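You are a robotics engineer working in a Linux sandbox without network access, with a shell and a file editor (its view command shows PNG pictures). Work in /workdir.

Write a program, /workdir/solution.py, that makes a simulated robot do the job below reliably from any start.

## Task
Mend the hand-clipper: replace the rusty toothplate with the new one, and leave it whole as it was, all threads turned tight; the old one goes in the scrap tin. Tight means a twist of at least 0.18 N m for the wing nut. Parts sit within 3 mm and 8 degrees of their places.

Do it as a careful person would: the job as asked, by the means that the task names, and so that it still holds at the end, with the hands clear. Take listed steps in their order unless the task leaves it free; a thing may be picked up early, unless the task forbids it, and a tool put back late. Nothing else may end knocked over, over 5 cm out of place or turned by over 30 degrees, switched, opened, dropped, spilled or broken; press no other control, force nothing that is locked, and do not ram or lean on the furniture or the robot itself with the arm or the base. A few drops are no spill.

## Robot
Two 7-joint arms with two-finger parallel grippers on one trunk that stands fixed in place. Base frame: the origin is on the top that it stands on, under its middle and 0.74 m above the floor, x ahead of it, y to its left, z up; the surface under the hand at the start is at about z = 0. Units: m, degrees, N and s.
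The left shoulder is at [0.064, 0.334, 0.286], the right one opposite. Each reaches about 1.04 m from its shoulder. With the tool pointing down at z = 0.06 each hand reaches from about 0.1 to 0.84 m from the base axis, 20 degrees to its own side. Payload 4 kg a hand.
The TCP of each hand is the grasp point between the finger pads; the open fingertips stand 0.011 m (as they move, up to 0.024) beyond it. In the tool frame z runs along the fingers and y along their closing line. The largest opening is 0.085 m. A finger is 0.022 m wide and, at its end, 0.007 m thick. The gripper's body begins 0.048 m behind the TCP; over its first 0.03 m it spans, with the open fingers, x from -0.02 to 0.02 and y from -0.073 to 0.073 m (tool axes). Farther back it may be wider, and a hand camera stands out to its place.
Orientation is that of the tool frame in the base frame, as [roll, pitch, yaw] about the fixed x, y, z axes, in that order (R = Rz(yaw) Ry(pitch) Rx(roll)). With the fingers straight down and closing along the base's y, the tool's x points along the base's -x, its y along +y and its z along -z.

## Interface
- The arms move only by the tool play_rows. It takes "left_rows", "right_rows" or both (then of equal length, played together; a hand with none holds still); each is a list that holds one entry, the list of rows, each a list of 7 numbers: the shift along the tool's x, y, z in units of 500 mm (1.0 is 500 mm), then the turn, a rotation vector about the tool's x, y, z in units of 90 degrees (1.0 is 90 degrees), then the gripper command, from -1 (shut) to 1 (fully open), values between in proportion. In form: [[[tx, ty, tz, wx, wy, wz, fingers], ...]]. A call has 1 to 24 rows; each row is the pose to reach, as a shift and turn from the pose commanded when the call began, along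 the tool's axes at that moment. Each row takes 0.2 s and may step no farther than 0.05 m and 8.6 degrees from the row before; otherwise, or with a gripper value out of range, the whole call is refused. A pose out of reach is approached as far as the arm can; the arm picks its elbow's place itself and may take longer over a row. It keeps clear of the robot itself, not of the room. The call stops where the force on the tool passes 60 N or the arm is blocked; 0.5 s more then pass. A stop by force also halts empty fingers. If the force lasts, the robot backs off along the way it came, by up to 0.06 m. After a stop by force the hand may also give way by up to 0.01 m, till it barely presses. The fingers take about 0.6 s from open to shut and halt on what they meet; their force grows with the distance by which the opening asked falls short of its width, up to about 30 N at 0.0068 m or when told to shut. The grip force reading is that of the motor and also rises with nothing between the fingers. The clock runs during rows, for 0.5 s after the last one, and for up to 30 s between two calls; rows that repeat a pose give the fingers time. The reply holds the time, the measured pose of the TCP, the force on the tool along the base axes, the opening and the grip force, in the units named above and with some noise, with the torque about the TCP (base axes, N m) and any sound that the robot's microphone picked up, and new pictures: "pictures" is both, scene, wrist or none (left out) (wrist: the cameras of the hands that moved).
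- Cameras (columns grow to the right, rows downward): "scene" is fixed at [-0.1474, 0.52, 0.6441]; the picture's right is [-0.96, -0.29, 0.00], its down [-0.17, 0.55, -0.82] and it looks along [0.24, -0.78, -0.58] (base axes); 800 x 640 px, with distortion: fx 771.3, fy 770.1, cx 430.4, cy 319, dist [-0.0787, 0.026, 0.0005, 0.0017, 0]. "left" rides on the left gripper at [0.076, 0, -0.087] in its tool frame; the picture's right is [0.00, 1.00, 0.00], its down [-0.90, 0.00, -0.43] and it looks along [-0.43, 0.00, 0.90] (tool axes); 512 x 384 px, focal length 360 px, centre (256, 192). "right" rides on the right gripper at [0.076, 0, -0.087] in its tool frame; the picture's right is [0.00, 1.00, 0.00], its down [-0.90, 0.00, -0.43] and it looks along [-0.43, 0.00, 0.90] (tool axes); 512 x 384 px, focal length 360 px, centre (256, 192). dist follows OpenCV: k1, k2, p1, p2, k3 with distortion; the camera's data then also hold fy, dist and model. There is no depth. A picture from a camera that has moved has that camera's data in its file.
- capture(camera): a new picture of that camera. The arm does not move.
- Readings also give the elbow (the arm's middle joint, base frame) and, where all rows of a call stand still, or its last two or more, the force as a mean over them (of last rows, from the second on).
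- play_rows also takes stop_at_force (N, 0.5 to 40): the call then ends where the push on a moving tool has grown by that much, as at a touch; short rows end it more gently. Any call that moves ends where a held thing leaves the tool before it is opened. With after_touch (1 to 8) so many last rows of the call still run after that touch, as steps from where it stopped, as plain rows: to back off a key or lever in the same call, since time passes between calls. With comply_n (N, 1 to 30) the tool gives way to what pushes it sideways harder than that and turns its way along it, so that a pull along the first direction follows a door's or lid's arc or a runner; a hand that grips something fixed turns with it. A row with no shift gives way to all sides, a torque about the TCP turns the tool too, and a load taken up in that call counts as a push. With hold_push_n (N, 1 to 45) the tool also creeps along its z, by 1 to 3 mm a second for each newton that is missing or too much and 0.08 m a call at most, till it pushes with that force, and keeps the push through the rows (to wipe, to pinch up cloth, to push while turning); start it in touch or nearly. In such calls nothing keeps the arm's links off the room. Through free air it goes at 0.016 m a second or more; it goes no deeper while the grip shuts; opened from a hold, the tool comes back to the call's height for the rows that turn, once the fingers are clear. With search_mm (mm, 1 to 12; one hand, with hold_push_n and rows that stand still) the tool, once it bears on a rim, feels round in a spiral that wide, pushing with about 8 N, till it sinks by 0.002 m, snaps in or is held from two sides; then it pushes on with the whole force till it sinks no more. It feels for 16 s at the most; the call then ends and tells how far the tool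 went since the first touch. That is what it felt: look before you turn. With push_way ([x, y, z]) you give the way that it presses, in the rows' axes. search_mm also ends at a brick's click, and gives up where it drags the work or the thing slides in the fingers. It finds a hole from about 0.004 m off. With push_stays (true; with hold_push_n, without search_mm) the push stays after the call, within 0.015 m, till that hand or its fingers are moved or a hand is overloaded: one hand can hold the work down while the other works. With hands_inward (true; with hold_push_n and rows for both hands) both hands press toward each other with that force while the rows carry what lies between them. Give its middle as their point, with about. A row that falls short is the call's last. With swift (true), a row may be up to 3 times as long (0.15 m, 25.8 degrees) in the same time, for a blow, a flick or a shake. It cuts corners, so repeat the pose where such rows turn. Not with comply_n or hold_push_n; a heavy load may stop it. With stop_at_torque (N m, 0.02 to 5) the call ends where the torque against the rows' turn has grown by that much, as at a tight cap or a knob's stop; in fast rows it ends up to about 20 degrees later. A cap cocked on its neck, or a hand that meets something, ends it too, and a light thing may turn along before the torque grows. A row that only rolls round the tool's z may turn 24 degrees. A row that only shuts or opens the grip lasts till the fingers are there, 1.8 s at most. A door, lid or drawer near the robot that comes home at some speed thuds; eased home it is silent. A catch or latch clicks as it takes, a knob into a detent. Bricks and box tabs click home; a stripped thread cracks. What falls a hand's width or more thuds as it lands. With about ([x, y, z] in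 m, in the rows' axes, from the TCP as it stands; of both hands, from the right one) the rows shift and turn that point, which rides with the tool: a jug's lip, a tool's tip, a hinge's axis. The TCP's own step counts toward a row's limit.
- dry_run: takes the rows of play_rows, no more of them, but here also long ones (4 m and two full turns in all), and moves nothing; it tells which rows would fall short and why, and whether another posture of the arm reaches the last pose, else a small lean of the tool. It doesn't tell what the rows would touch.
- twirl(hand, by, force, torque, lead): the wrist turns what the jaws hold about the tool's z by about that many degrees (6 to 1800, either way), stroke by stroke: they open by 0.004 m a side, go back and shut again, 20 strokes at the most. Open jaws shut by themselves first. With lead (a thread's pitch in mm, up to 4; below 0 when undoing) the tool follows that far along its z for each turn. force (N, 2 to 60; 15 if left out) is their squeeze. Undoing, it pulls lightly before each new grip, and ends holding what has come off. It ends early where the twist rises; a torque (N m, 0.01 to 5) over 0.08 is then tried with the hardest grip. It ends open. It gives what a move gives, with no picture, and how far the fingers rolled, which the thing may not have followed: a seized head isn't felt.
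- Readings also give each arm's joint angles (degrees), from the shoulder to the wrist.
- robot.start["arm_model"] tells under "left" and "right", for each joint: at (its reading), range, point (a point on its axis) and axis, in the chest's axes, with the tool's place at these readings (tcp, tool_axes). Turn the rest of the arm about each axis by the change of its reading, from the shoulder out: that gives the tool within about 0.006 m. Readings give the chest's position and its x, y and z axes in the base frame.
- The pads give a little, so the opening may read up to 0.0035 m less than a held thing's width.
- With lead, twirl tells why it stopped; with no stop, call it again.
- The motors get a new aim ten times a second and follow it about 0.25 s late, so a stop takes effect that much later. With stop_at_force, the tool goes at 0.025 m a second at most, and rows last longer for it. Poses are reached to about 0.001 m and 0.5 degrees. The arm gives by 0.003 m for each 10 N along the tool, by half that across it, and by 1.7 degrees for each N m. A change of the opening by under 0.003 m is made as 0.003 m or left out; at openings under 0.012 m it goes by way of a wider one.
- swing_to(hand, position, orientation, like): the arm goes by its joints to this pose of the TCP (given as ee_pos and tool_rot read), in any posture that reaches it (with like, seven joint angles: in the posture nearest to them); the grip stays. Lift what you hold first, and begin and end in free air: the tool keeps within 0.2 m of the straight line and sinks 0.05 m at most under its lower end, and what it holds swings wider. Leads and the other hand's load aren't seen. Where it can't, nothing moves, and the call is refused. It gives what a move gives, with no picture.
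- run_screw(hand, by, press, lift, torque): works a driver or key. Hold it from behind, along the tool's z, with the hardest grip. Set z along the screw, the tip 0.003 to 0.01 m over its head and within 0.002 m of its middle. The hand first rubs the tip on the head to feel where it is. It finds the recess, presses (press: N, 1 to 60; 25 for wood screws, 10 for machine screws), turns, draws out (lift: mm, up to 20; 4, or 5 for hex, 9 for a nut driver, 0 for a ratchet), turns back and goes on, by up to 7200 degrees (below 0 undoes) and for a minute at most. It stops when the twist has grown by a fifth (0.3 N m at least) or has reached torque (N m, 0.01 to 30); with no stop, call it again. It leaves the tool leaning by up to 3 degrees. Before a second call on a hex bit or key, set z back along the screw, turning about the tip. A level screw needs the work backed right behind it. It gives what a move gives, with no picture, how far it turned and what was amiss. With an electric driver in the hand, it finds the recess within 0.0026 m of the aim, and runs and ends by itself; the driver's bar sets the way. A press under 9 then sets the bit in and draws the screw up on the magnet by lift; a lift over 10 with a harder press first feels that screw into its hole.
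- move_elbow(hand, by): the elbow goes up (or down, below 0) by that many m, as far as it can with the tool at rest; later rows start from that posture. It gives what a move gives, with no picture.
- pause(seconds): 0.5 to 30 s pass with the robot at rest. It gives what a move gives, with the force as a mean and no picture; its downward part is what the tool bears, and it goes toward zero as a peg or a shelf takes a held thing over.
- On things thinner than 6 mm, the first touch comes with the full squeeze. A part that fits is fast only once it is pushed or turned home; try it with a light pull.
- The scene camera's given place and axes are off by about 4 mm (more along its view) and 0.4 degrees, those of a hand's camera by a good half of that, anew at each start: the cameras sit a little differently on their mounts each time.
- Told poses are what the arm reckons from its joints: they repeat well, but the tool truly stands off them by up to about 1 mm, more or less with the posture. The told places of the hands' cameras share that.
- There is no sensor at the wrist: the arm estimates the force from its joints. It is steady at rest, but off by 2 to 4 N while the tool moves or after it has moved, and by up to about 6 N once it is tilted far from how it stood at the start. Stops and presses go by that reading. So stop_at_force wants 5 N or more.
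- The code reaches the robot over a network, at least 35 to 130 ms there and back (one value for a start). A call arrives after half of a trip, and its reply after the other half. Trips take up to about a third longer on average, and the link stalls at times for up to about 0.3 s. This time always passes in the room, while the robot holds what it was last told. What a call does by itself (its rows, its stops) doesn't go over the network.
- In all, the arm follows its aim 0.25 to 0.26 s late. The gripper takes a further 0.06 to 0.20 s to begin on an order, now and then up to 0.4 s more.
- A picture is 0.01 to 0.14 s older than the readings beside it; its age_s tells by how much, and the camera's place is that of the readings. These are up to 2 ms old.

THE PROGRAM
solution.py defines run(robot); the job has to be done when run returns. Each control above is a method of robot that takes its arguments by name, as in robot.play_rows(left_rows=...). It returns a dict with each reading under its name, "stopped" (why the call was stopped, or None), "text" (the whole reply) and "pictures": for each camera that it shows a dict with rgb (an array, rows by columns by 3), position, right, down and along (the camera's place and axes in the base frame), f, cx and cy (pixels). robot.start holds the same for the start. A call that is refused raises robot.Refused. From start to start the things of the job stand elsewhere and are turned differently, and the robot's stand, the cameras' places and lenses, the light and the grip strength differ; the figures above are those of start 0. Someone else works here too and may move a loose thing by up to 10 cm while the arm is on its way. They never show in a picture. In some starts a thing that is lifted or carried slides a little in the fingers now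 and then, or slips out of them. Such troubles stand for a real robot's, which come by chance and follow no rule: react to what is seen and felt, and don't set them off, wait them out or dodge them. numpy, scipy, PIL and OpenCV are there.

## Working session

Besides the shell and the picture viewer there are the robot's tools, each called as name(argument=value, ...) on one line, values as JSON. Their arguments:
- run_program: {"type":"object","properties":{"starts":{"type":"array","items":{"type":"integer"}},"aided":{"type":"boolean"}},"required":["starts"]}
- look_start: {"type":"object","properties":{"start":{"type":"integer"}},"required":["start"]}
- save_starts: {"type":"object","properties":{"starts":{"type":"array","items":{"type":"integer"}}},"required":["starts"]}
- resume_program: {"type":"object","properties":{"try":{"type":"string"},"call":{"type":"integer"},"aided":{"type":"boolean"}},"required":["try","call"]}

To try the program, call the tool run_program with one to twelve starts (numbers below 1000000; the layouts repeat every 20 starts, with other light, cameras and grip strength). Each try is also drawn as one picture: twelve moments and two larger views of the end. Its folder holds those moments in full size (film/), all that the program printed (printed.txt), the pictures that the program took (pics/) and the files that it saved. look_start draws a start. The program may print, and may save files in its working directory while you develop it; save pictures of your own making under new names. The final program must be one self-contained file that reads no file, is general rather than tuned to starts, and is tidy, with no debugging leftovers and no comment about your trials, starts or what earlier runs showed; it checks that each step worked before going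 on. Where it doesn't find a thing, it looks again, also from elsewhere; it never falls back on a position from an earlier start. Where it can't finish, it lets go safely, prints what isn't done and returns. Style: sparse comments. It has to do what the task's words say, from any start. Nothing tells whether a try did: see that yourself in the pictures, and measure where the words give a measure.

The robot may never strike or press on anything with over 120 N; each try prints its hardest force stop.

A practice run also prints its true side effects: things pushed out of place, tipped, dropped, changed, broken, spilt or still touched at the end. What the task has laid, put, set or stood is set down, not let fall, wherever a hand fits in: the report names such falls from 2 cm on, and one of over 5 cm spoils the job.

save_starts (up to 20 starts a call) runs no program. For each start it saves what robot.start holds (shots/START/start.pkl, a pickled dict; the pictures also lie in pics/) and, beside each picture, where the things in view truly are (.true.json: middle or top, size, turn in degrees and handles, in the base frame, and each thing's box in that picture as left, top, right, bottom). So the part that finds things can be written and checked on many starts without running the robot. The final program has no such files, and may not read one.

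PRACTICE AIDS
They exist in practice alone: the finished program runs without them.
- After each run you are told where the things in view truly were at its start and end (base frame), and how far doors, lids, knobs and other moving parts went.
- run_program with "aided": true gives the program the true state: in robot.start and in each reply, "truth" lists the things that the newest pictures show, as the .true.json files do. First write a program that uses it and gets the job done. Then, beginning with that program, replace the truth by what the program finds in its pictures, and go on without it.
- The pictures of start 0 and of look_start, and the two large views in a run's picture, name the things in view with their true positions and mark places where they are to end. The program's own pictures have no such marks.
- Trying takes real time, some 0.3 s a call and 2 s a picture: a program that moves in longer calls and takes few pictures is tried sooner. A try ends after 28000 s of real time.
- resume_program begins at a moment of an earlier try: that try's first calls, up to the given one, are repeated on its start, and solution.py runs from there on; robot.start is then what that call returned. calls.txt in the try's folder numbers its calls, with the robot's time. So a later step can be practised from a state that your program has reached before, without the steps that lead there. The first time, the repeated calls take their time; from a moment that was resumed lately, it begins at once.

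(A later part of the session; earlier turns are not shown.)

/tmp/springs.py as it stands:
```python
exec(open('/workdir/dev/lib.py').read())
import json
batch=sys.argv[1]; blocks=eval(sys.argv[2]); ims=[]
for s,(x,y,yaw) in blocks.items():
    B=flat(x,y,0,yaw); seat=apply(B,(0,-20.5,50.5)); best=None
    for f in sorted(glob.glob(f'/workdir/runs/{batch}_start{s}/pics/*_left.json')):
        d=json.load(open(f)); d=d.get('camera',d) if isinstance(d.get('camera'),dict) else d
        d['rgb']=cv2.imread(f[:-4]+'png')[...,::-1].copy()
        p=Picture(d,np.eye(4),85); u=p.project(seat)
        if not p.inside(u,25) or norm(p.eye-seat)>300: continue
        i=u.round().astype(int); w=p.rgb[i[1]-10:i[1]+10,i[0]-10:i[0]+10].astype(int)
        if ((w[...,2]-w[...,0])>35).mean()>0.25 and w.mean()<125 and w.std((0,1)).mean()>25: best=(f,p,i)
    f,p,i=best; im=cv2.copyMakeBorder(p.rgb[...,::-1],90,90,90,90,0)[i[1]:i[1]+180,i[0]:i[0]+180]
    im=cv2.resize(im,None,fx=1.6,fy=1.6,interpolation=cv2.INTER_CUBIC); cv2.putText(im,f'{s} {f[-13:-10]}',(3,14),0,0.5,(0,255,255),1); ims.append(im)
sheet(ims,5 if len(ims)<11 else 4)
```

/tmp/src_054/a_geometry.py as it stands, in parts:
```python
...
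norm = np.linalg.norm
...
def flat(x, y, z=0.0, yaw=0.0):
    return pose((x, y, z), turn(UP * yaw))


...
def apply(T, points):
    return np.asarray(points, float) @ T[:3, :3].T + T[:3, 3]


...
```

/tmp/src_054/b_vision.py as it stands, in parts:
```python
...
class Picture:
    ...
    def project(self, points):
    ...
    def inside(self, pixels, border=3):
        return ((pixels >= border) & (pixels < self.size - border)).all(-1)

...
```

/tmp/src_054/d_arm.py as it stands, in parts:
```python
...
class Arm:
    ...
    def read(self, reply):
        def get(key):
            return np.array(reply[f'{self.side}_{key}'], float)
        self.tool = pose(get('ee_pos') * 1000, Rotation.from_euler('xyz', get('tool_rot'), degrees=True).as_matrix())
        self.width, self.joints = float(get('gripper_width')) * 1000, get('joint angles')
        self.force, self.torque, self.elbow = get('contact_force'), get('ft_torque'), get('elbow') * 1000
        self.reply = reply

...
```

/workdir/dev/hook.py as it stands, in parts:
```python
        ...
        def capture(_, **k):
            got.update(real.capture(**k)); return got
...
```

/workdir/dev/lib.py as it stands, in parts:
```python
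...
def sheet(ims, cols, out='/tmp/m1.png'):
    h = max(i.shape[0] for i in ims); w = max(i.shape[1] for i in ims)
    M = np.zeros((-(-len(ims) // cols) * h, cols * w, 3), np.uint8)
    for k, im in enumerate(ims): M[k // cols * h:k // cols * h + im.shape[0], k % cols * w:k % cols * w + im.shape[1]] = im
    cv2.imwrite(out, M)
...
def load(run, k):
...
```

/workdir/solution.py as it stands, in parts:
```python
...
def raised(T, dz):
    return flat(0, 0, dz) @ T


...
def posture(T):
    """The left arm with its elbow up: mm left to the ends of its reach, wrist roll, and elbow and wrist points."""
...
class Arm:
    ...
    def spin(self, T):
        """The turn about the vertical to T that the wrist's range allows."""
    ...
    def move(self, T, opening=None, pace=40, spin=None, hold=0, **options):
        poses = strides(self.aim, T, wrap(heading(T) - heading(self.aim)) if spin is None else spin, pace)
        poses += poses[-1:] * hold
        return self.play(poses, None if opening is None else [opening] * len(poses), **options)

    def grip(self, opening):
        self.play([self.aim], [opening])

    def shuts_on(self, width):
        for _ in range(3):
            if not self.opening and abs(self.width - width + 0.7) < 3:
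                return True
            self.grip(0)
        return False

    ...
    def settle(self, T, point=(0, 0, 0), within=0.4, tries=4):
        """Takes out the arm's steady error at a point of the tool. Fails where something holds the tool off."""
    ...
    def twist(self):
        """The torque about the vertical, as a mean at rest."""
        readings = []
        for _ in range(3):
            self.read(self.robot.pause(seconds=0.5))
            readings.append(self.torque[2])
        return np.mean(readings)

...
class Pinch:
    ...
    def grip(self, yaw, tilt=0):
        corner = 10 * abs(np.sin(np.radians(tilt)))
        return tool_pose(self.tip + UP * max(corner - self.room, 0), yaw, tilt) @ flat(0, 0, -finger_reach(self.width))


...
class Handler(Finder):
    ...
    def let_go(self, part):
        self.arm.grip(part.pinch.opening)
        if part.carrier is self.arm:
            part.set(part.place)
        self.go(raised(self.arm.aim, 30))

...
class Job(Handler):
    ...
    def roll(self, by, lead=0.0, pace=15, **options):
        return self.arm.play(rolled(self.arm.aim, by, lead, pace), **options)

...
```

View /tmp/m2.png

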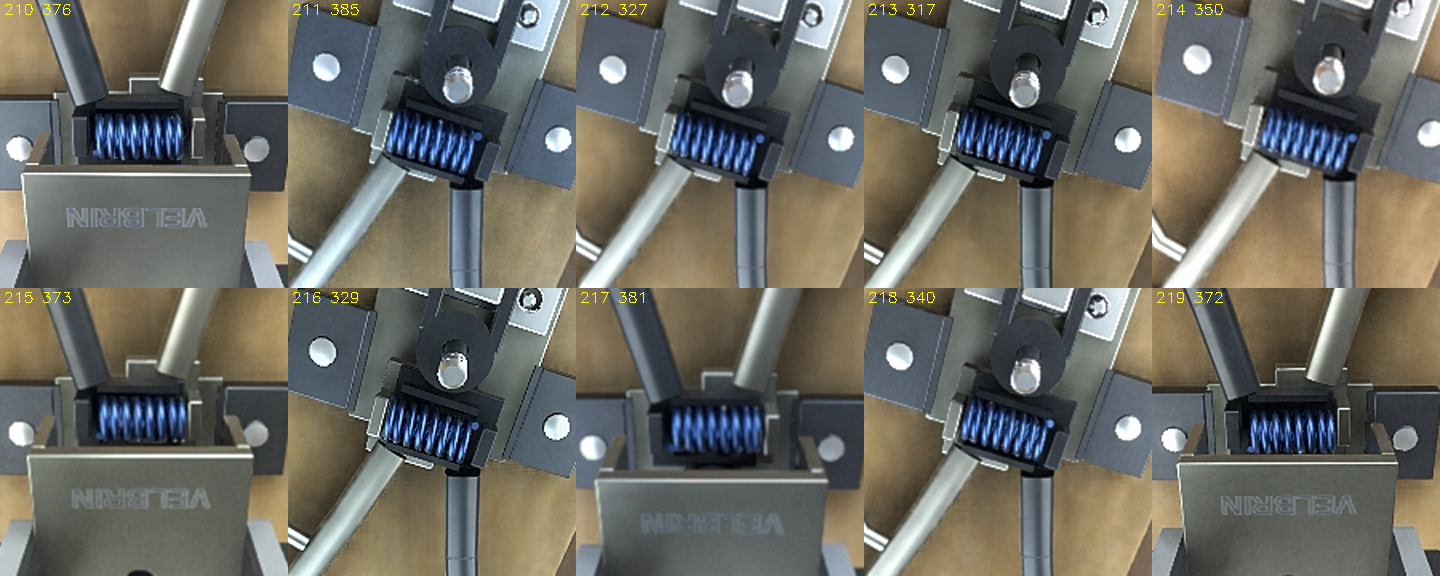

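View /tmp/m1.png

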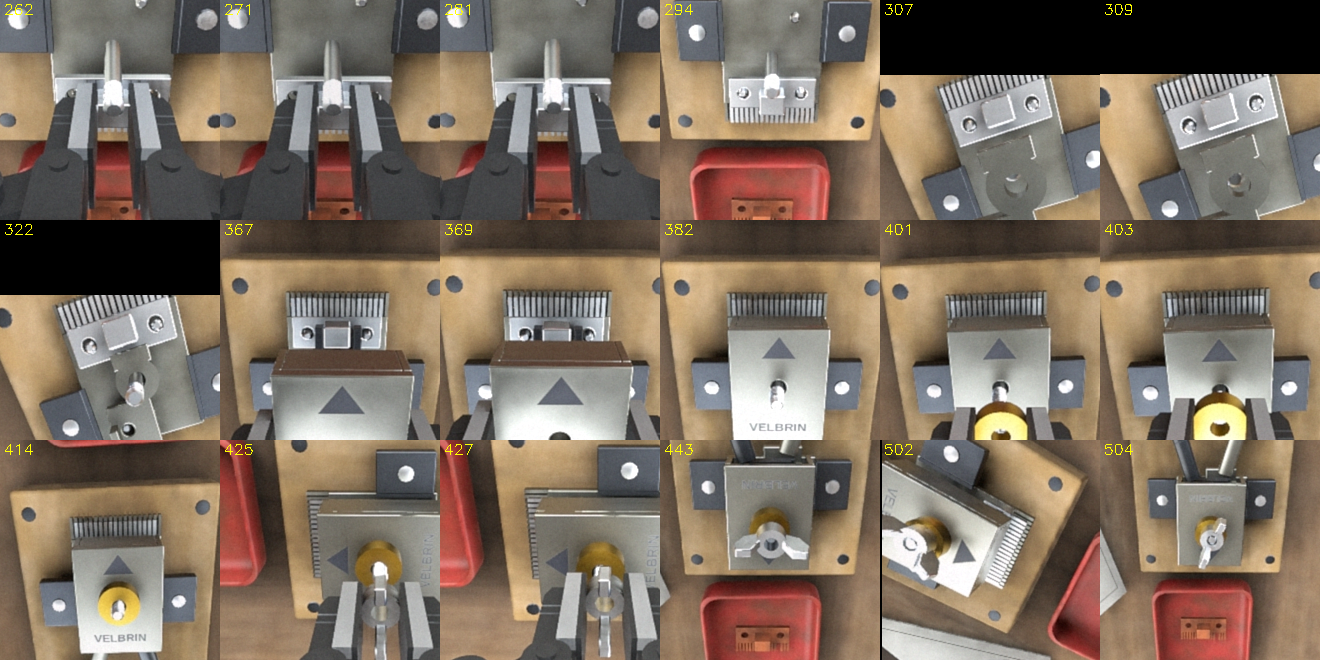

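run_program(starts=[5021,6142,7263,8384,9405,10526,11647,12768,13889,14900,15011,16132])

```text
start 5021: the program ran to its end; ended at 709 s after 451 calls; force stops 0; side effects: none; picture: runs/056_start5021/film.png
truly, at the start (base frame, m): new toothplate middle [0.169, -0.034, 0.007], turned 75.0 degrees; thumb handle middle [0.272, -0.229, 0.044], turned 0.0 degrees; finger lever middle [0.303, -0.224, 0.047], turned 0.0 degrees; head cover middle [0.29, -0.166, 0.051], turned 0.0 degrees; brass washer middle [0.29, -0.165, 0.066], turned 0.0 degrees; wing nut middle [0.29, -0.165, 0.079], turned 0.0 degrees; rusty toothplate middle [0.29, -0.143, 0.042], turned 0.0 degrees; scrap tin top [0.292, 0.005, 0.004], turned -91.0 degrees; clipper leaflet middle [0.516, -0.16, 0.133], turned -82.0 degrees; scrap tin middle [0.292, 0.005, 0.012], turned -91.0 degrees
truly, at the end (base frame, m): new toothplate middle [0.29, -0.143, 0.042], turned 1.0 degrees; thumb handle middle [0.272, -0.23, 0.044], turned 0.0 degrees; finger lever middle [0.302, -0.225, 0.047], turned -1.0 degrees; head cover middle [0.29, -0.166, 0.051], turned 0.0 degrees; brass washer middle [0.29, -0.165, 0.065], turned 11.0 degrees; wing nut middle [0.29, -0.165, 0.079], turned 86.0 degrees; rusty toothplate middle [0.293, 0.005, 0.011], turned 0.0 degrees; scrap tin top [0.292, 0.005, 0.004], turned -91.0 degrees; clipper leaflet middle [0.516, -0.16, 0.133], turned -82.0 degrees; scrap tin middle [0.292, 0.005, 0.012], turned -91.0 degrees
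The clipper is mended.

start 6142: the program ran to its end; ended at 789 s after 475 calls; force stops 0; side effects: none; picture: runs/056_start6142/film.png
truly, at the start (base frame, m): new toothplate middle [0.06, 0.217, 0.007], turned 164.0 degrees; thumb handle middle [0.122, -0.129, 0.044], turned 0.0 degrees; finger lever middle [0.153, -0.124, 0.047], turned 0.0 degrees; head cover middle [0.14, -0.066, 0.051], turned 0.0 degrees; brass washer middle [0.14, -0.065, 0.066], turned 0.0 degrees; wing nut middle [0.14, -0.065, 0.079], turned 0.0 degrees; rusty toothplate middle [0.14, -0.043, 0.042], turned 0.0 degrees; scrap tin top [0.189, 0.138, 0.004], turned -82.0 degrees; clipper leaflet middle [0.308, -0.239, 0.133], turned -91.0 degrees; scrap tin middle [0.189, 0.138, 0.012], turned -82.0 degrees
truly, at the end (base frame, m): new toothplate middle [0.14, -0.043, 0.042], turned 0.0 degrees; thumb handle middle [0.122, -0.13, 0.044], turned 0.0 degrees; finger lever middle [0.153, -0.124, 0.047], turned -1.0 degrees; head cover middle [0.14, -0.066, 0.051], turned 0.0 degrees; brass washer middle [0.141, -0.065, 0.065], turned -21.0 degrees; wing nut middle [0.14, -0.065, 0.079], turned 75.0 degrees; rusty toothplate middle [0.188, 0.139, 0.011], turned 0.0 degrees; scrap tin top [0.189, 0.138, 0.004], turned -82.0 degrees; clipper leaflet middle [0.308, -0.239, 0.133], turned -91.0 degrees; scrap tin middle [0.189, 0.138, 0.012], turned -82.0 degrees; brass thumb nut middle [-0.04, -0.365, 0.007], turned -89.0 degrees
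The clipper is mended.

start 7263: the program ran to its end; ended at 696 s after 430 calls; force stops 0; side effects: none; picture: runs/056_start7263/film.png
truly, at the start (base frame, m): new toothplate middle [0.363, -0.113, 0.007], turned -128.0 degrees; thumb handle middle [0.272, -0.279, 0.044], turned 0.0 degrees; finger lever middle [0.303, -0.274, 0.047], turned 0.0 degrees; coil spring middle [0.29, -0.235, 0.05], turned 0.0 degrees; head cover middle [0.29, -0.216, 0.051], turned 0.0 degrees; brass washer middle [0.29, -0.215, 0.066], turned 0.0 degrees; wing nut middle [0.29, -0.215, 0.079], turned 0.0 degrees; scrap tin top [0.279, 0.019, 0.004], turned 121.0 degrees; clipper leaflet middle [0.591, -0.24, 0.133], turned -94.0 degrees; scrap tin middle [0.279, 0.019, 0.012], turned 121.0 degrees
truly, at the end (base frame, m): thumb handle middle [0.273, -0.28, 0.044], turned 1.0 degrees; finger lever middle [0.303, -0.274, 0.047], turned 0.0 degrees; coil spring middle [0.29, -0.237, 0.05], turned 0.0 degrees; head cover middle [0.29, -0.216, 0.051], turned 0.0 degrees; brass washer middle [0.29, -0.215, 0.065], turned -8.0 degrees; wing nut middle [0.29, -0.215, 0.079], turned 99.0 degrees; rusty toothplate middle [0.281, 0.019, 0.011], turned 0.0 degrees; scrap tin top [0.279, 0.019, 0.004], turned 121.0 degrees; clipper leaflet middle [0.591, -0.24, 0.133], turned -94.0 degrees; scrap tin middle [0.279, 0.019, 0.012], turned 121.0 degrees; brass thumb nut middle [0.11, -0.515, 0.007], turned -89.0 degrees
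The clipper is mended.

start 8384: the program ran to its end; ended at 683 s after 445 calls; force stops 0; side effects: none; picture: runs/056_start8384/film.png
truly, at the start (base frame, m): new toothplate middle [0.148, -0.025, 0.007], turned -39.0 degrees; thumb handle middle [0.222, -0.179, 0.044], turned 0.0 degrees; finger lever middle [0.253, -0.174, 0.047], turned 0.0 degrees; head cover middle [0.24, -0.116, 0.051], turned 0.0 degrees; brass washer middle [0.24, -0.115, 0.066], turned 0.0 degrees; wing nut middle [0.24, -0.115, 0.079], turned 0.0 degrees; rusty toothplate middle [0.24, -0.093, 0.042], turned 0.0 degrees; scrap tin top [0.27, 0.155, 0.004], turned -90.0 degrees; clipper leaflet middle [0.425, -0.278, 0.133], turned -93.0 degrees; scrap tin middle [0.27, 0.155, 0.012], turned -90.0 degrees
truly, at the end (base frame, m): new toothplate middle [0.24, -0.093, 0.042], turned 0.0 degrees; thumb handle middle [0.222, -0.179, 0.044], turned 0.0 degrees; finger lever middle [0.252, -0.174, 0.047], turned -1.0 degrees; head cover middle [0.24, -0.116, 0.051], turned -1.0 degrees; brass washer middle [0.241, -0.115, 0.065], turned -5.0 degrees; wing nut middle [0.24, -0.115, 0.079], turned 90.0 degrees; rusty toothplate middle [0.269, 0.156, 0.011], turned 0.0 degrees; scrap tin top [0.27, 0.155, 0.004], turned -90.0 degrees; clipper leaflet middle [0.425, -0.278, 0.133], turned -93.0 degrees; scrap tin middle [0.27, 0.155, 0.012], turned -90.0 degrees
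put on the new toothplate: it slipped out of the fingers
The clipper is mended.

start 9405: the program ran to its end; ended at 672 s after 436 calls; force stops 0; side effects: none; picture: runs/056_start9405/film.png
truly, at the start (base frame, m): new toothplate middle [0.134, -0.136, 0.007], turned -31.0 degrees; thumb handle middle [0.222, -0.229, 0.044], turned 0.0 degrees; finger lever middle [0.253, -0.224, 0.047], turned 0.0 degrees; head cover middle [0.24, -0.166, 0.051], turned 0.0 degrees; brass washer middle [0.24, -0.165, 0.066], turned 0.0 degrees; wing nut middle [0.24, -0.165, 0.079], turned 0.0 degrees; rusty toothplate middle [0.24, -0.143, 0.042], turned 0.0 degrees; scrap tin top [0.221, 0.109, 0.004], turned 144.0 degrees; clipper leaflet middle [0.524, -0.203, 0.133], turned -94.0 degrees; scrap tin middle [0.221, 0.109, 0.012], turned 144.0 degrees
truly, at the end (base frame, m): new toothplate middle [0.24, -0.143, 0.042], turned 0.0 degrees; thumb handle middle [0.223, -0.23, 0.044], turned 1.0 degrees; finger lever middle [0.252, -0.224, 0.047], turned -1.0 degrees; head cover middle [0.24, -0.166, 0.051], turned -1.0 degrees; brass washer middle [0.24, -0.165, 0.065], turned 0.0 degrees; wing nut middle [0.24, -0.165, 0.079], turned 81.0 degrees; rusty toothplate middle [0.22, 0.107, 0.011], turned 1.0 degrees; scrap tin top [0.221, 0.109, 0.004], turned 144.0 degrees; clipper leaflet middle [0.524, -0.203, 0.133], turned -94.0 degrees; scrap tin middle [0.221, 0.109, 0.012], turned 144.0 degrees; brass thumb nut middle [0.06, -0.465, 0.007], turned -89.0 degrees
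The clipper is mended.

start 10526: the program ran to its end; ended at 714 s after 451 calls; force stops 0; side effects: none; picture: runs/056_start10526/film.png
truly, at the start (base frame, m): new toothplate middle [0.185, -0.056, 0.007], turned -154.0 degrees; thumb handle middle [0.272, -0.179, 0.044], turned 0.0 degrees; finger lever middle [0.303, -0.174, 0.047], turned 0.0 degrees; head cover middle [0.29, -0.116, 0.051], turned 0.0 degrees; brass washer middle [0.29, -0.115, 0.066], turned 0.0 degrees; wing nut middle [0.29, -0.115, 0.079], turned 0.0 degrees; rusty toothplate middle [0.29, -0.093, 0.042], turned 0.0 degrees; scrap tin top [0.338, 0.079, 0.004], turned 38.0 degrees; clipper leaflet middle [0.499, -0.223, 0.133], turned -91.0 degrees; scrap tin middle [0.338, 0.079, 0.012], turned 38.0 degrees
truly, at the end (base frame, m): new toothplate middle [0.29, -0.093, 0.042], turned -1.0 degrees; thumb handle middle [0.272, -0.179, 0.044], turned 0.0 degrees; finger lever middle [0.303, -0.174, 0.047], turned 0.0 degrees; head cover middle [0.29, -0.116, 0.051], turned 0.0 degrees; brass washer middle [0.291, -0.115, 0.065], turned -10.0 degrees; wing nut middle [0.29, -0.115, 0.079], turned 84.0 degrees; rusty toothplate middle [0.34, 0.079, 0.011], turned 0.0 degrees; scrap tin top [0.338, 0.079, 0.004], turned 38.0 degrees; clipper leaflet middle [0.499, -0.223, 0.133], turned -91.0 degrees; scrap tin middle [0.338, 0.079, 0.012], turned 38.0 degrees
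pick up the thumb handle: the thumb handle is not where it was
The clipper is mended.

start 11647: the program ran to its end; ended at 688 s after 435 calls; force stops 0; side effects: none; picture: runs/056_start11647/film.png
truly, at the start (base frame, m): new toothplate middle [0.246, 0.014, 0.007], turned 151.0 degrees; thumb handle middle [0.272, -0.179, 0.044], turned 0.0 degrees; finger lever middle [0.303, -0.174, 0.047], turned 0.0 degrees; head cover middle [0.29, -0.116, 0.051], turned 0.0 degrees; brass washer middle [0.29, -0.115, 0.066], turned 0.0 degrees; wing nut middle [0.29, -0.115, 0.079], turned 0.0 degrees; rusty toothplate middle [0.29, -0.093, 0.042], turned 0.0 degrees; scrap tin top [0.22, 0.144, 0.004], turned -9.0 degrees; clipper leaflet middle [0.516, -0.17, 0.133], turned -86.0 degrees
truly, at the end (base frame, m): new toothplate middle [0.291, -0.094, 0.042], turned 0.0 degrees; thumb handle middle [0.273, -0.179, 0.044], turned 0.0 degrees; finger lever middle [0.303, -0.174, 0.047], turned 0.0 degrees; head cover middle [0.29, -0.116, 0.051], turned 0.0 degrees; brass washer middle [0.29, -0.116, 0.065], turned 9.0 degrees; wing nut middle [0.29, -0.115, 0.079], turned 95.0 degrees; rusty toothplate middle [0.223, 0.144, 0.011], turned 0.0 degrees; scrap tin top [0.22, 0.144, 0.004], turned -9.0 degrees; clipper leaflet middle [0.516, -0.17, 0.133], turned -86.0 degrees; scrap tin middle [0.22, 0.144, 0.012], turned -9.0 degrees
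The clipper is mended.

start 12768: the program ran to its end; ended at 743 s after 464 calls; force stops 0; side effects: none; picture: runs/056_start12768/film.png
truly, at the start (base frame, m): new toothplate middle [0.094, 0.042, 0.007], turned 97.0 degrees; thumb handle middle [0.222, -0.179, 0.044], turned 0.0 degrees; finger lever middle [0.253, -0.174, 0.047], turned 0.0 degrees; head cover middle [0.24, -0.116, 0.051], turned 0.0 degrees; brass washer middle [0.24, -0.115, 0.066], turned 0.0 degrees; wing nut middle [0.24, -0.115, 0.079], turned 0.0 degrees; rusty toothplate middle [0.24, -0.093, 0.042], turned 0.0 degrees; scrap tin top [0.252, 0.082, 0.004], turned -92.0 degrees; clipper leaflet middle [0.445, -0.246, 0.133], turned -96.0 degrees; scrap tin middle [0.252, 0.082, 0.012], turned -92.0 degrees
truly, at the end (base frame, m): new toothplate middle [0.24, -0.093, 0.042], turned 0.0 degrees; thumb handle middle [0.222, -0.18, 0.044], turned 0.0 degrees; finger lever middle [0.253, -0.174, 0.047], turned 0.0 degrees; head cover middle [0.24, -0.116, 0.051], turned -1.0 degrees; brass washer middle [0.24, -0.115, 0.065], turned -2.0 degrees; wing nut middle [0.24, -0.115, 0.079], turned 92.0 degrees; rusty toothplate middle [0.252, 0.085, 0.011], turned 8.0 degrees; scrap tin top [0.252, 0.082, 0.004], turned -92.0 degrees; clipper leaflet middle [0.445, -0.246, 0.133], turned -96.0 degrees; scrap tin middle [0.252, 0.082, 0.012], turned -92.0 degrees
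put the rusty toothplate in the tin: it slipped out of the fingers
The clipper is mended.

start 13889: the program ran to its end; ended at 811 s after 471 calls; force stops 0; side effects: none; picture: runs/056_start13889/film.png
truly, at the start (base frame, m): new toothplate middle [0.072, -0.059, 0.007], turned 75.0 degrees; thumb handle middle [0.284, -0.111, 0.044], turned 45.0 degrees; finger lever middle [0.302, -0.085, 0.047], turned 45.0 degrees; coil spring middle [0.265, -0.068, 0.05], turned 45.0 degrees; head cover middle [0.252, -0.054, 0.051], turned 45.0 degrees; brass washer middle [0.251, -0.053, 0.066], turned 45.0 degrees; wing nut middle [0.251, -0.053, 0.079], turned 45.0 degrees; rusty toothplate middle [0.236, -0.038, 0.042], turned 45.0 degrees; scrap tin top [0.221, 0.073, 0.004], turned -10.0 degrees; clipper leaflet middle [0.462, 0.129, 0.133], turned -42.0 degrees; brass thumb nut middle [0.336, -0.392, 0.007], turned -44.0 degrees; scrap tin middle [0.221, 0.073, 0.012], turned -10.0 degrees
truly, at the end (base frame, m): thumb handle middle [0.284, -0.112, 0.044], turned 45.0 degrees; finger lever middle [0.302, -0.086, 0.047], turned 45.0 degrees; coil spring middle [0.266, -0.068, 0.05], turned 45.0 degrees; head cover middle [0.252, -0.055, 0.051], turned 45.0 degrees; brass washer middle [0.251, -0.054, 0.065], turned 60.0 degrees; wing nut middle [0.251, -0.053, 0.079], turned 132.0 degrees; rusty toothplate middle [0.221, 0.071, 0.011], turned 45.0 degrees; scrap tin top [0.221, 0.072, 0.004], turned -10.0 degrees; scrap tin middle [0.221, 0.072, 0.012], turned -10.0 degrees; clipper leaflet middle [0.462, 0.129, 0.133], turned -42.0 degrees
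take off the thumb handle: it slipped out of the fingers
The clipper is mended.

start 14900: the program ran to its end; ended at 1026 s after 586 calls; force stops 0; side effects: none; picture: runs/056_start14900/film.png
truly, at the start (base frame, m): new toothplate middle [0.013, -0.177, 0.007], turned 26.0 degrees; thumb handle middle [0.172, -0.229, 0.044], turned 0.0 degrees; finger lever middle [0.203, -0.224, 0.047], turned 0.0 degrees; head cover middle [0.19, -0.166, 0.051], turned 0.0 degrees; brass washer middle [0.19, -0.165, 0.066], turned 0.0 degrees; wing nut middle [0.19, -0.165, 0.079], turned 0.0 degrees; rusty toothplate middle [0.19, -0.143, 0.042], turned 0.0 degrees; scrap tin top [0.165, 0.03, 0.004], turned 38.0 degrees; clipper leaflet middle [0.451, -0.205, 0.133], turned -101.0 degrees; scrap tin middle [0.165, 0.03, 0.012], turned 38.0 degrees
truly, at the end (base frame, m): new toothplate middle [0.19, -0.143, 0.042], turned 0.0 degrees; thumb handle middle [0.172, -0.229, 0.044], turned -1.0 degrees; finger lever middle [0.203, -0.224, 0.047], turned -1.0 degrees; head cover middle [0.19, -0.166, 0.051], turned 0.0 degrees; brass washer middle [0.19, -0.166, 0.065], turned -1.0 degrees; wing nut middle [0.19, -0.165, 0.079], turned 88.0 degrees; rusty toothplate middle [0.166, 0.028, 0.011], turned 0.0 degrees; scrap tin top [0.165, 0.03, 0.004], turned 38.0 degrees; clipper leaflet middle [0.451, -0.205, 0.133], turned -101.0 degrees; scrap tin middle [0.165, 0.03, 0.012], turned 38.0 degrees; brass thumb nut middle [0.01, -0.465, 0.007], turned -89.0 degrees
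lay the thumb handle aside: it slipped out of the fingers
turn over the thumb handle: there is no free way
put on the thumb handle: the thumb handle does not go home
put on the thumb handle: the thumb handle does not go home
put on the finger lever: it slipped out of the fingers
The clipper is mended.

start 15011: the program ran to its end; ended at 839 s after 554 calls; force stops 0; side effects: none; picture: runs/056_start15011/film.png
truly, at the start (base frame, m): new toothplate middle [0.168, -0.099, 0.007], turned 103.0 degrees; thumb handle middle [0.222, -0.279, 0.044], turned 0.0 degrees; finger lever middle [0.253, -0.274, 0.047], turned 0.0 degrees; head cover middle [0.24, -0.216, 0.051], turned 0.0 degrees; brass washer middle [0.24, -0.215, 0.066], turned 0.0 degrees; wing nut middle [0.24, -0.215, 0.079], turned 0.0 degrees; rusty toothplate middle [0.24, -0.193, 0.042], turned 0.0 degrees; scrap tin top [0.248, 0.017, 0.004], turned 151.0 degrees; clipper leaflet middle [0.536, -0.256, 0.133], turned -86.0 degrees; scrap tin middle [0.248, 0.017, 0.012], turned 151.0 degrees
truly, at the end (base frame, m): thumb handle middle [0.223, -0.28, 0.044], turned 1.0 degrees; finger lever middle [0.253, -0.274, 0.047], turned -1.0 degrees; head cover middle [0.239, -0.217, 0.051], turned 0.0 degrees; brass washer middle [0.24, -0.216, 0.065], turned 14.0 degrees; wing nut middle [0.24, -0.215, 0.079], turned 94.0 degrees; rusty toothplate middle [0.247, 0.016, 0.011], turned 0.0 degrees; scrap tin top [0.248, 0.017, 0.004], turned 151.0 degrees; clipper leaflet middle [0.536, -0.256, 0.133], turned -86.0 degrees; scrap tin middle [0.248, 0.017, 0.012], turned 151.0 degrees
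put on the finger lever: the finger lever does not go home
put on the head cover: it slipped out of the fingers
The clipper is mended.

start 16132: the program ran to its end; ended at 697 s after 459 calls; force stops 0; side effects: none; picture: runs/056_start16132/film.png
truly, at the start (base frame, m): new toothplate middle [0.294, -0.041, 0.007], turned 70.0 degrees; thumb handle middle [0.272, -0.279, 0.044], turned 0.0 degrees; finger lever middle [0.303, -0.274, 0.047], turned 0.0 degrees; coil spring middle [0.29, -0.235, 0.05], turned 0.0 degrees; head cover middle [0.29, -0.216, 0.051], turned 0.0 degrees; brass washer middle [0.29, -0.215, 0.066], turned 0.0 degrees; wing nut middle [0.29, -0.215, 0.079], turned 0.0 degrees; scrap tin top [0.32, 0.055, 0.004], turned -90.0 degrees; clipper leaflet middle [0.516, -0.324, 0.133], turned -82.0 degrees; scrap tin middle [0.32, 0.055, 0.012], turned -90.0 degrees
truly, at the end (base frame, m): thumb handle middle [0.273, -0.28, 0.044], turned 0.0 degrees; finger lever middle [0.303, -0.274, 0.047], turned 0.0 degrees; coil spring middle [0.29, -0.235, 0.05], turned 0.0 degrees; head cover middle [0.29, -0.216, 0.051], turned 0.0 degrees; brass washer middle [0.291, -0.215, 0.065], turned 4.0 degrees; wing nut middle [0.29, -0.215, 0.079], turned 86.0 degrees; rusty toothplate middle [0.321, 0.054, 0.011], turned 0.0 degrees; scrap tin top [0.32, 0.055, 0.004], turned -90.0 degrees; clipper leaflet middle [0.516, -0.324, 0.133], turned -82.0 degrees; scrap tin middle [0.32, 0.055, 0.012], turned -90.0 degrees; brass thumb nut middle [0.11, -0.515, 0.007], turned -89.0 degrees
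The clipper is mended.
```

```bash
cd /workdir; python /tmp/springs.py 056 "{5021:(290,-165,0),6142:(140,-65,0),8384:(240,-115,0),9405:(240,-165,0),10526:(290,-115,0),11647:(290,-115,0),12768:(240,-115,0),14900:(190,-165,0),15011:(240,-215,0)}"; cp /tmp/m1.png /tmp/m2.png
cat > /tmp/t4.py <<'EOF'
exec(open('/workdir/dev/lib.py').read())
import json
ims=[]
for s,(x,y,yaw) in {7263:(290,-215,0),13889:(251,-53,45),15011:(240,-215,0),16132:(290,-215,0)}.items():
    B=flat(x,y,0,yaw); seat=apply(B,(0,22,40)); L=[]
    for f in sorted(glob.glob(f'/workdir/runs/056_start{s}/pics/*_left.json')):
        d=json.load(open(f)); d['rgb']=cv2.imread(f[:-4]+'png')[...,::-1].copy()
        p=Picture(d,np.eye(4),85); u=p.project(seat)
        if not p.inside(u,25) or norm(p.eye-seat)>300: continue
        i=u.round().astype(int); im=cv2.copyMakeBorder(p.rgb[...,::-1],80,80,80,80,0)[i[1]:i[1]+160,i[0]:i[0]+160].copy()
        cv2.putText(im,f'{s} {f[-13:-10]}',(3,14),0,0.45,(0,255,255),1); L.append(im)
    ims+=[L[k] for k in (-16,-15,-14,-13,-12,-11,-10,-2,-1)]
sheet(ims,9)
EOF
python /tmp/t4.py
```

```text
(no output)
```

View /tmp/m2.png

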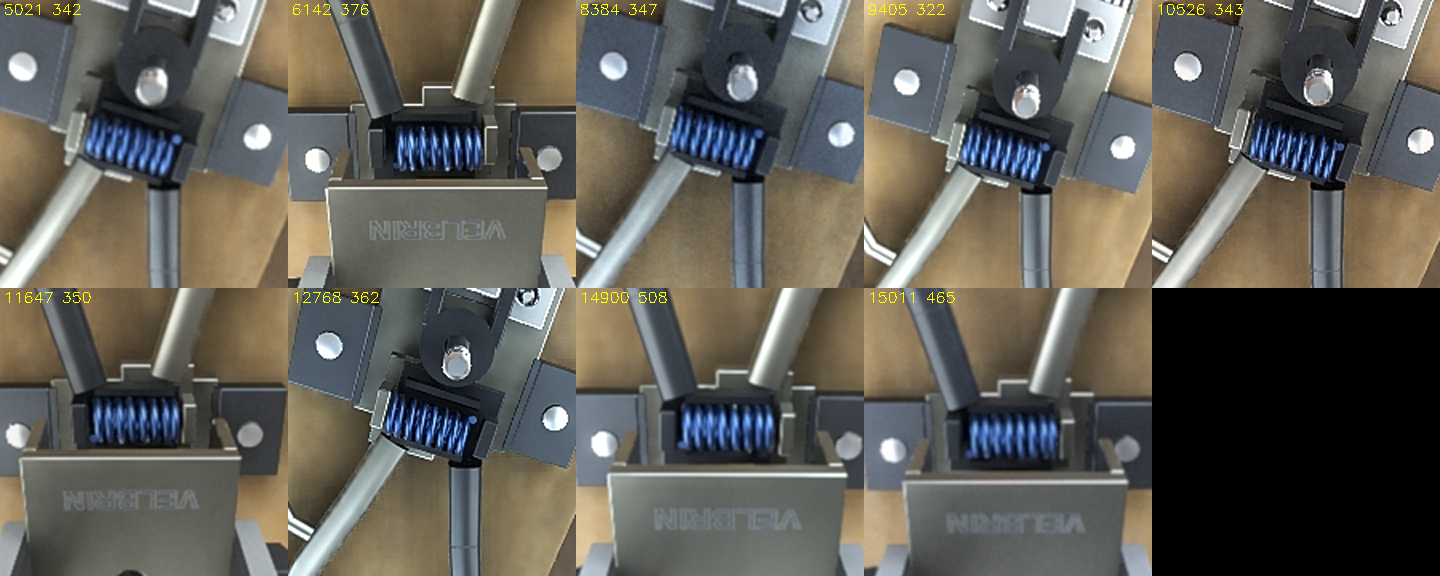

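View /tmp/m1.png

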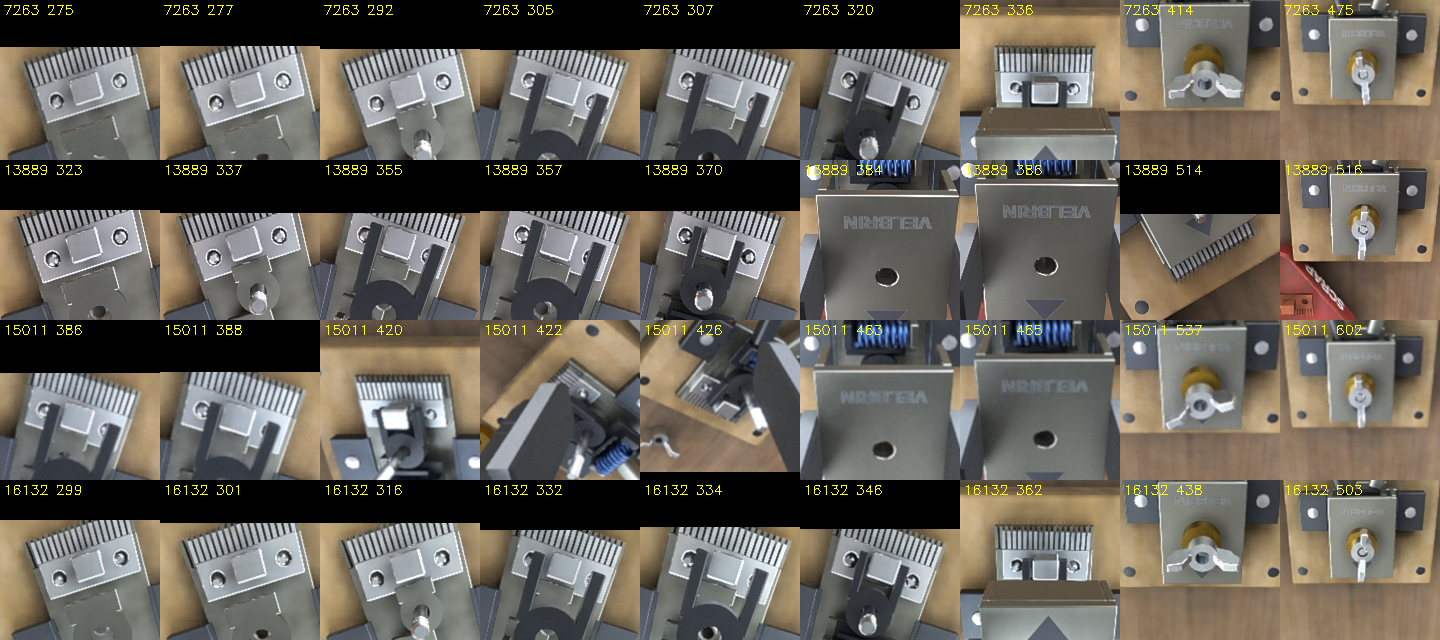

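```bash
cd /workdir; cat src/*.py > solution.py; cat >> solution.py <<'EOF'


def run(robot):
    job = Job(robot)
    arm, nut = job.arm, job.nut
    T = min((flat(240, -215, 0, 43) @ nut.usual.grip(y) for y in (0, 180)), key=lambda T: abs(posture(T)[1]))
    arm.move(raised(T, 90), 45, spin=arm.spin(T))
    arm.move(raised(T, 22), pace=8)
    arm.settle(raised(T, 22))
    arm.move(T, pace=5, stop_at_force=8)
    arm.settle(T)
    free = arm.twist()
    print('shut', arm.shuts_on(14), round(arm.width, 1), 'free', round(free, 3), 'held', round(arm.twist() - free, 3))
    for k in range(14):
        job.roll(3)
        print(3 * (k + 1), round(arm.twist() - free, 3), round(arm.width, 1), end=' | ')
    job.let_go(nut)
EOF
tail -1 runs/055_start215/calls.txt
```

```text
484 748.3 s play_rows
```

resume_program(try="055_start215", call=484)

```text
start 215: the program crashed; ended at 748 s after 0 calls; force stops 0; side effects: none; picture: runs/057_start215/film.png
truly, at the start (base frame, m): new toothplate middle [0.065, -0.181, 0.007], turned -29.0 degrees; thumb handle middle [0.222, -0.279, 0.044], turned 0.0 degrees; finger lever middle [0.253, -0.274, 0.047], turned 0.0 degrees; head cover middle [0.24, -0.216, 0.051], turned 0.0 degrees; brass washer middle [0.24, -0.215, 0.066], turned 0.0 degrees; wing nut middle [0.24, -0.215, 0.079], turned 0.0 degrees; rusty toothplate middle [0.24, -0.193, 0.042], turned 0.0 degrees; scrap tin top [0.27, 0.055, 0.004], turned -90.0 degrees; clipper leaflet middle [0.421, -0.243, 0.133], turned -94.0 degrees; scrap tin middle [0.27, 0.055, 0.012], turned -90.0 degrees
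truly, at the end (base frame, m): new toothplate middle [0.24, -0.193, 0.042], turned 0.0 degrees; thumb handle middle [0.223, -0.28, 0.044], turned 0.0 degrees; finger lever middle [0.253, -0.275, 0.047], turned -1.0 degrees; head cover middle [0.24, -0.217, 0.051], turned 0.0 degrees; brass washer middle [0.239, -0.215, 0.065], turned 20.0 degrees; wing nut middle [0.24, -0.215, 0.079], turned 43.0 degrees; rusty toothplate middle [0.269, 0.053, 0.011], turned -1.0 degrees; scrap tin top [0.27, 0.055, 0.004], turned -90.0 degrees; clipper leaflet middle [0.421, -0.243, 0.133], turned -94.0 degrees; scrap tin middle [0.27, 0.055, 0.012], turned -90.0 degrees; brass thumb nut middle [0.06, -0.515, 0.007], turned -89.0 degrees
Traceback (most recent call last):
  File "solution.py", line 1861, in run
    job = Job(robot)
  File "solution.py", line 883, in __init__
    self.arm, self.idle = Arm(robot, 'left'), Arm(robot, 'right')
                          ~~~^^^^^^^^^^^^^^^
  File "solution.py", line 553, in __init__
    self.lens = inv(self.tool) @ camera_pose(robot.start['pictures'][side])
                                             ~~~~~~~~~~~~~~~~~~~~~~~^^^^^^
KeyError: 'left'
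```

```bash
cd /workdir; python - <<'EOF'
s=open('solution.py').read()
s=s.replace("def run(robot):\n    job = Job(robot)\n","def run(robot):\n    robot.start['pictures'] = {c: robot.capture(camera=c)['pictures'][c] for c in ('left', 'right')}\n    job = Job(robot)\n")
open('solution.py','w').write(s)
EOF
```

```text
(no output)
```

resume_program(try="055_start215", call=484)

```text
start 215: the program ran to its end; ended at 826 s after 76 calls; force stops 0; side effects: none; picture: runs/058_start215/film.png
truly, at the start (base frame, m): new toothplate middle [0.065, -0.181, 0.007], turned -29.0 degrees; thumb handle middle [0.222, -0.279, 0.044], turned 0.0 degrees; finger lever middle [0.253, -0.274, 0.047], turned 0.0 degrees; head cover middle [0.24, -0.216, 0.051], turned 0.0 degrees; brass washer middle [0.24, -0.215, 0.066], turned 0.0 degrees; wing nut middle [0.24, -0.215, 0.079], turned 0.0 degrees; rusty toothplate middle [0.24, -0.193, 0.042], turned 0.0 degrees; scrap tin top [0.27, 0.055, 0.004], turned -90.0 degrees; clipper leaflet middle [0.421, -0.243, 0.133], turned -94.0 degrees; scrap tin middle [0.27, 0.055, 0.012], turned -90.0 degrees
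truly, at the end (base frame, m): new toothplate middle [0.24, -0.193, 0.042], turned 0.0 degrees; thumb handle middle [0.223, -0.28, 0.044], turned 0.0 degrees; finger lever middle [0.253, -0.275, 0.047], turned -1.0 degrees; head cover middle [0.24, -0.217, 0.051], turned 0.0 degrees; brass washer middle [0.239, -0.215, 0.065], turned 20.0 degrees; wing nut middle [0.24, -0.215, 0.079], turned 62.0 degrees; rusty toothplate middle [0.269, 0.053, 0.011], turned -1.0 degrees; scrap tin top [0.27, 0.055, 0.004], turned -90.0 degrees; clipper leaflet middle [0.421, -0.243, 0.133], turned -94.0 degrees; scrap tin middle [0.27, 0.055, 0.012], turned -90.0 degrees; brass thumb nut middle [0.06, -0.515, 0.007], turned -89.0 degrees
shut True 14.0 free 0.037 held -0.023
3 -0.1 14.0 | 6 -0.11 14.0 | 9 -0.09 13.7 | 12 -0.073 13.7 | 15 0.027 13.7 | 18 0.063 13.3 | 21 -0.13 13.3 | 24 -0.38 13.3 | 27 -0.593 13.7 | 30 -0.65 13.7 | 33 -0.567 13.7 | 36 -0.46 13.3 | 39 -0.46 13.3 | 42 -0.523 13.3 |
```

```bash
cd /workdir; cp /tmp/solution_054.py solution.py; cmp solution.py runs/056_start16132/solution.py && echo restored
```

```text
restored
```

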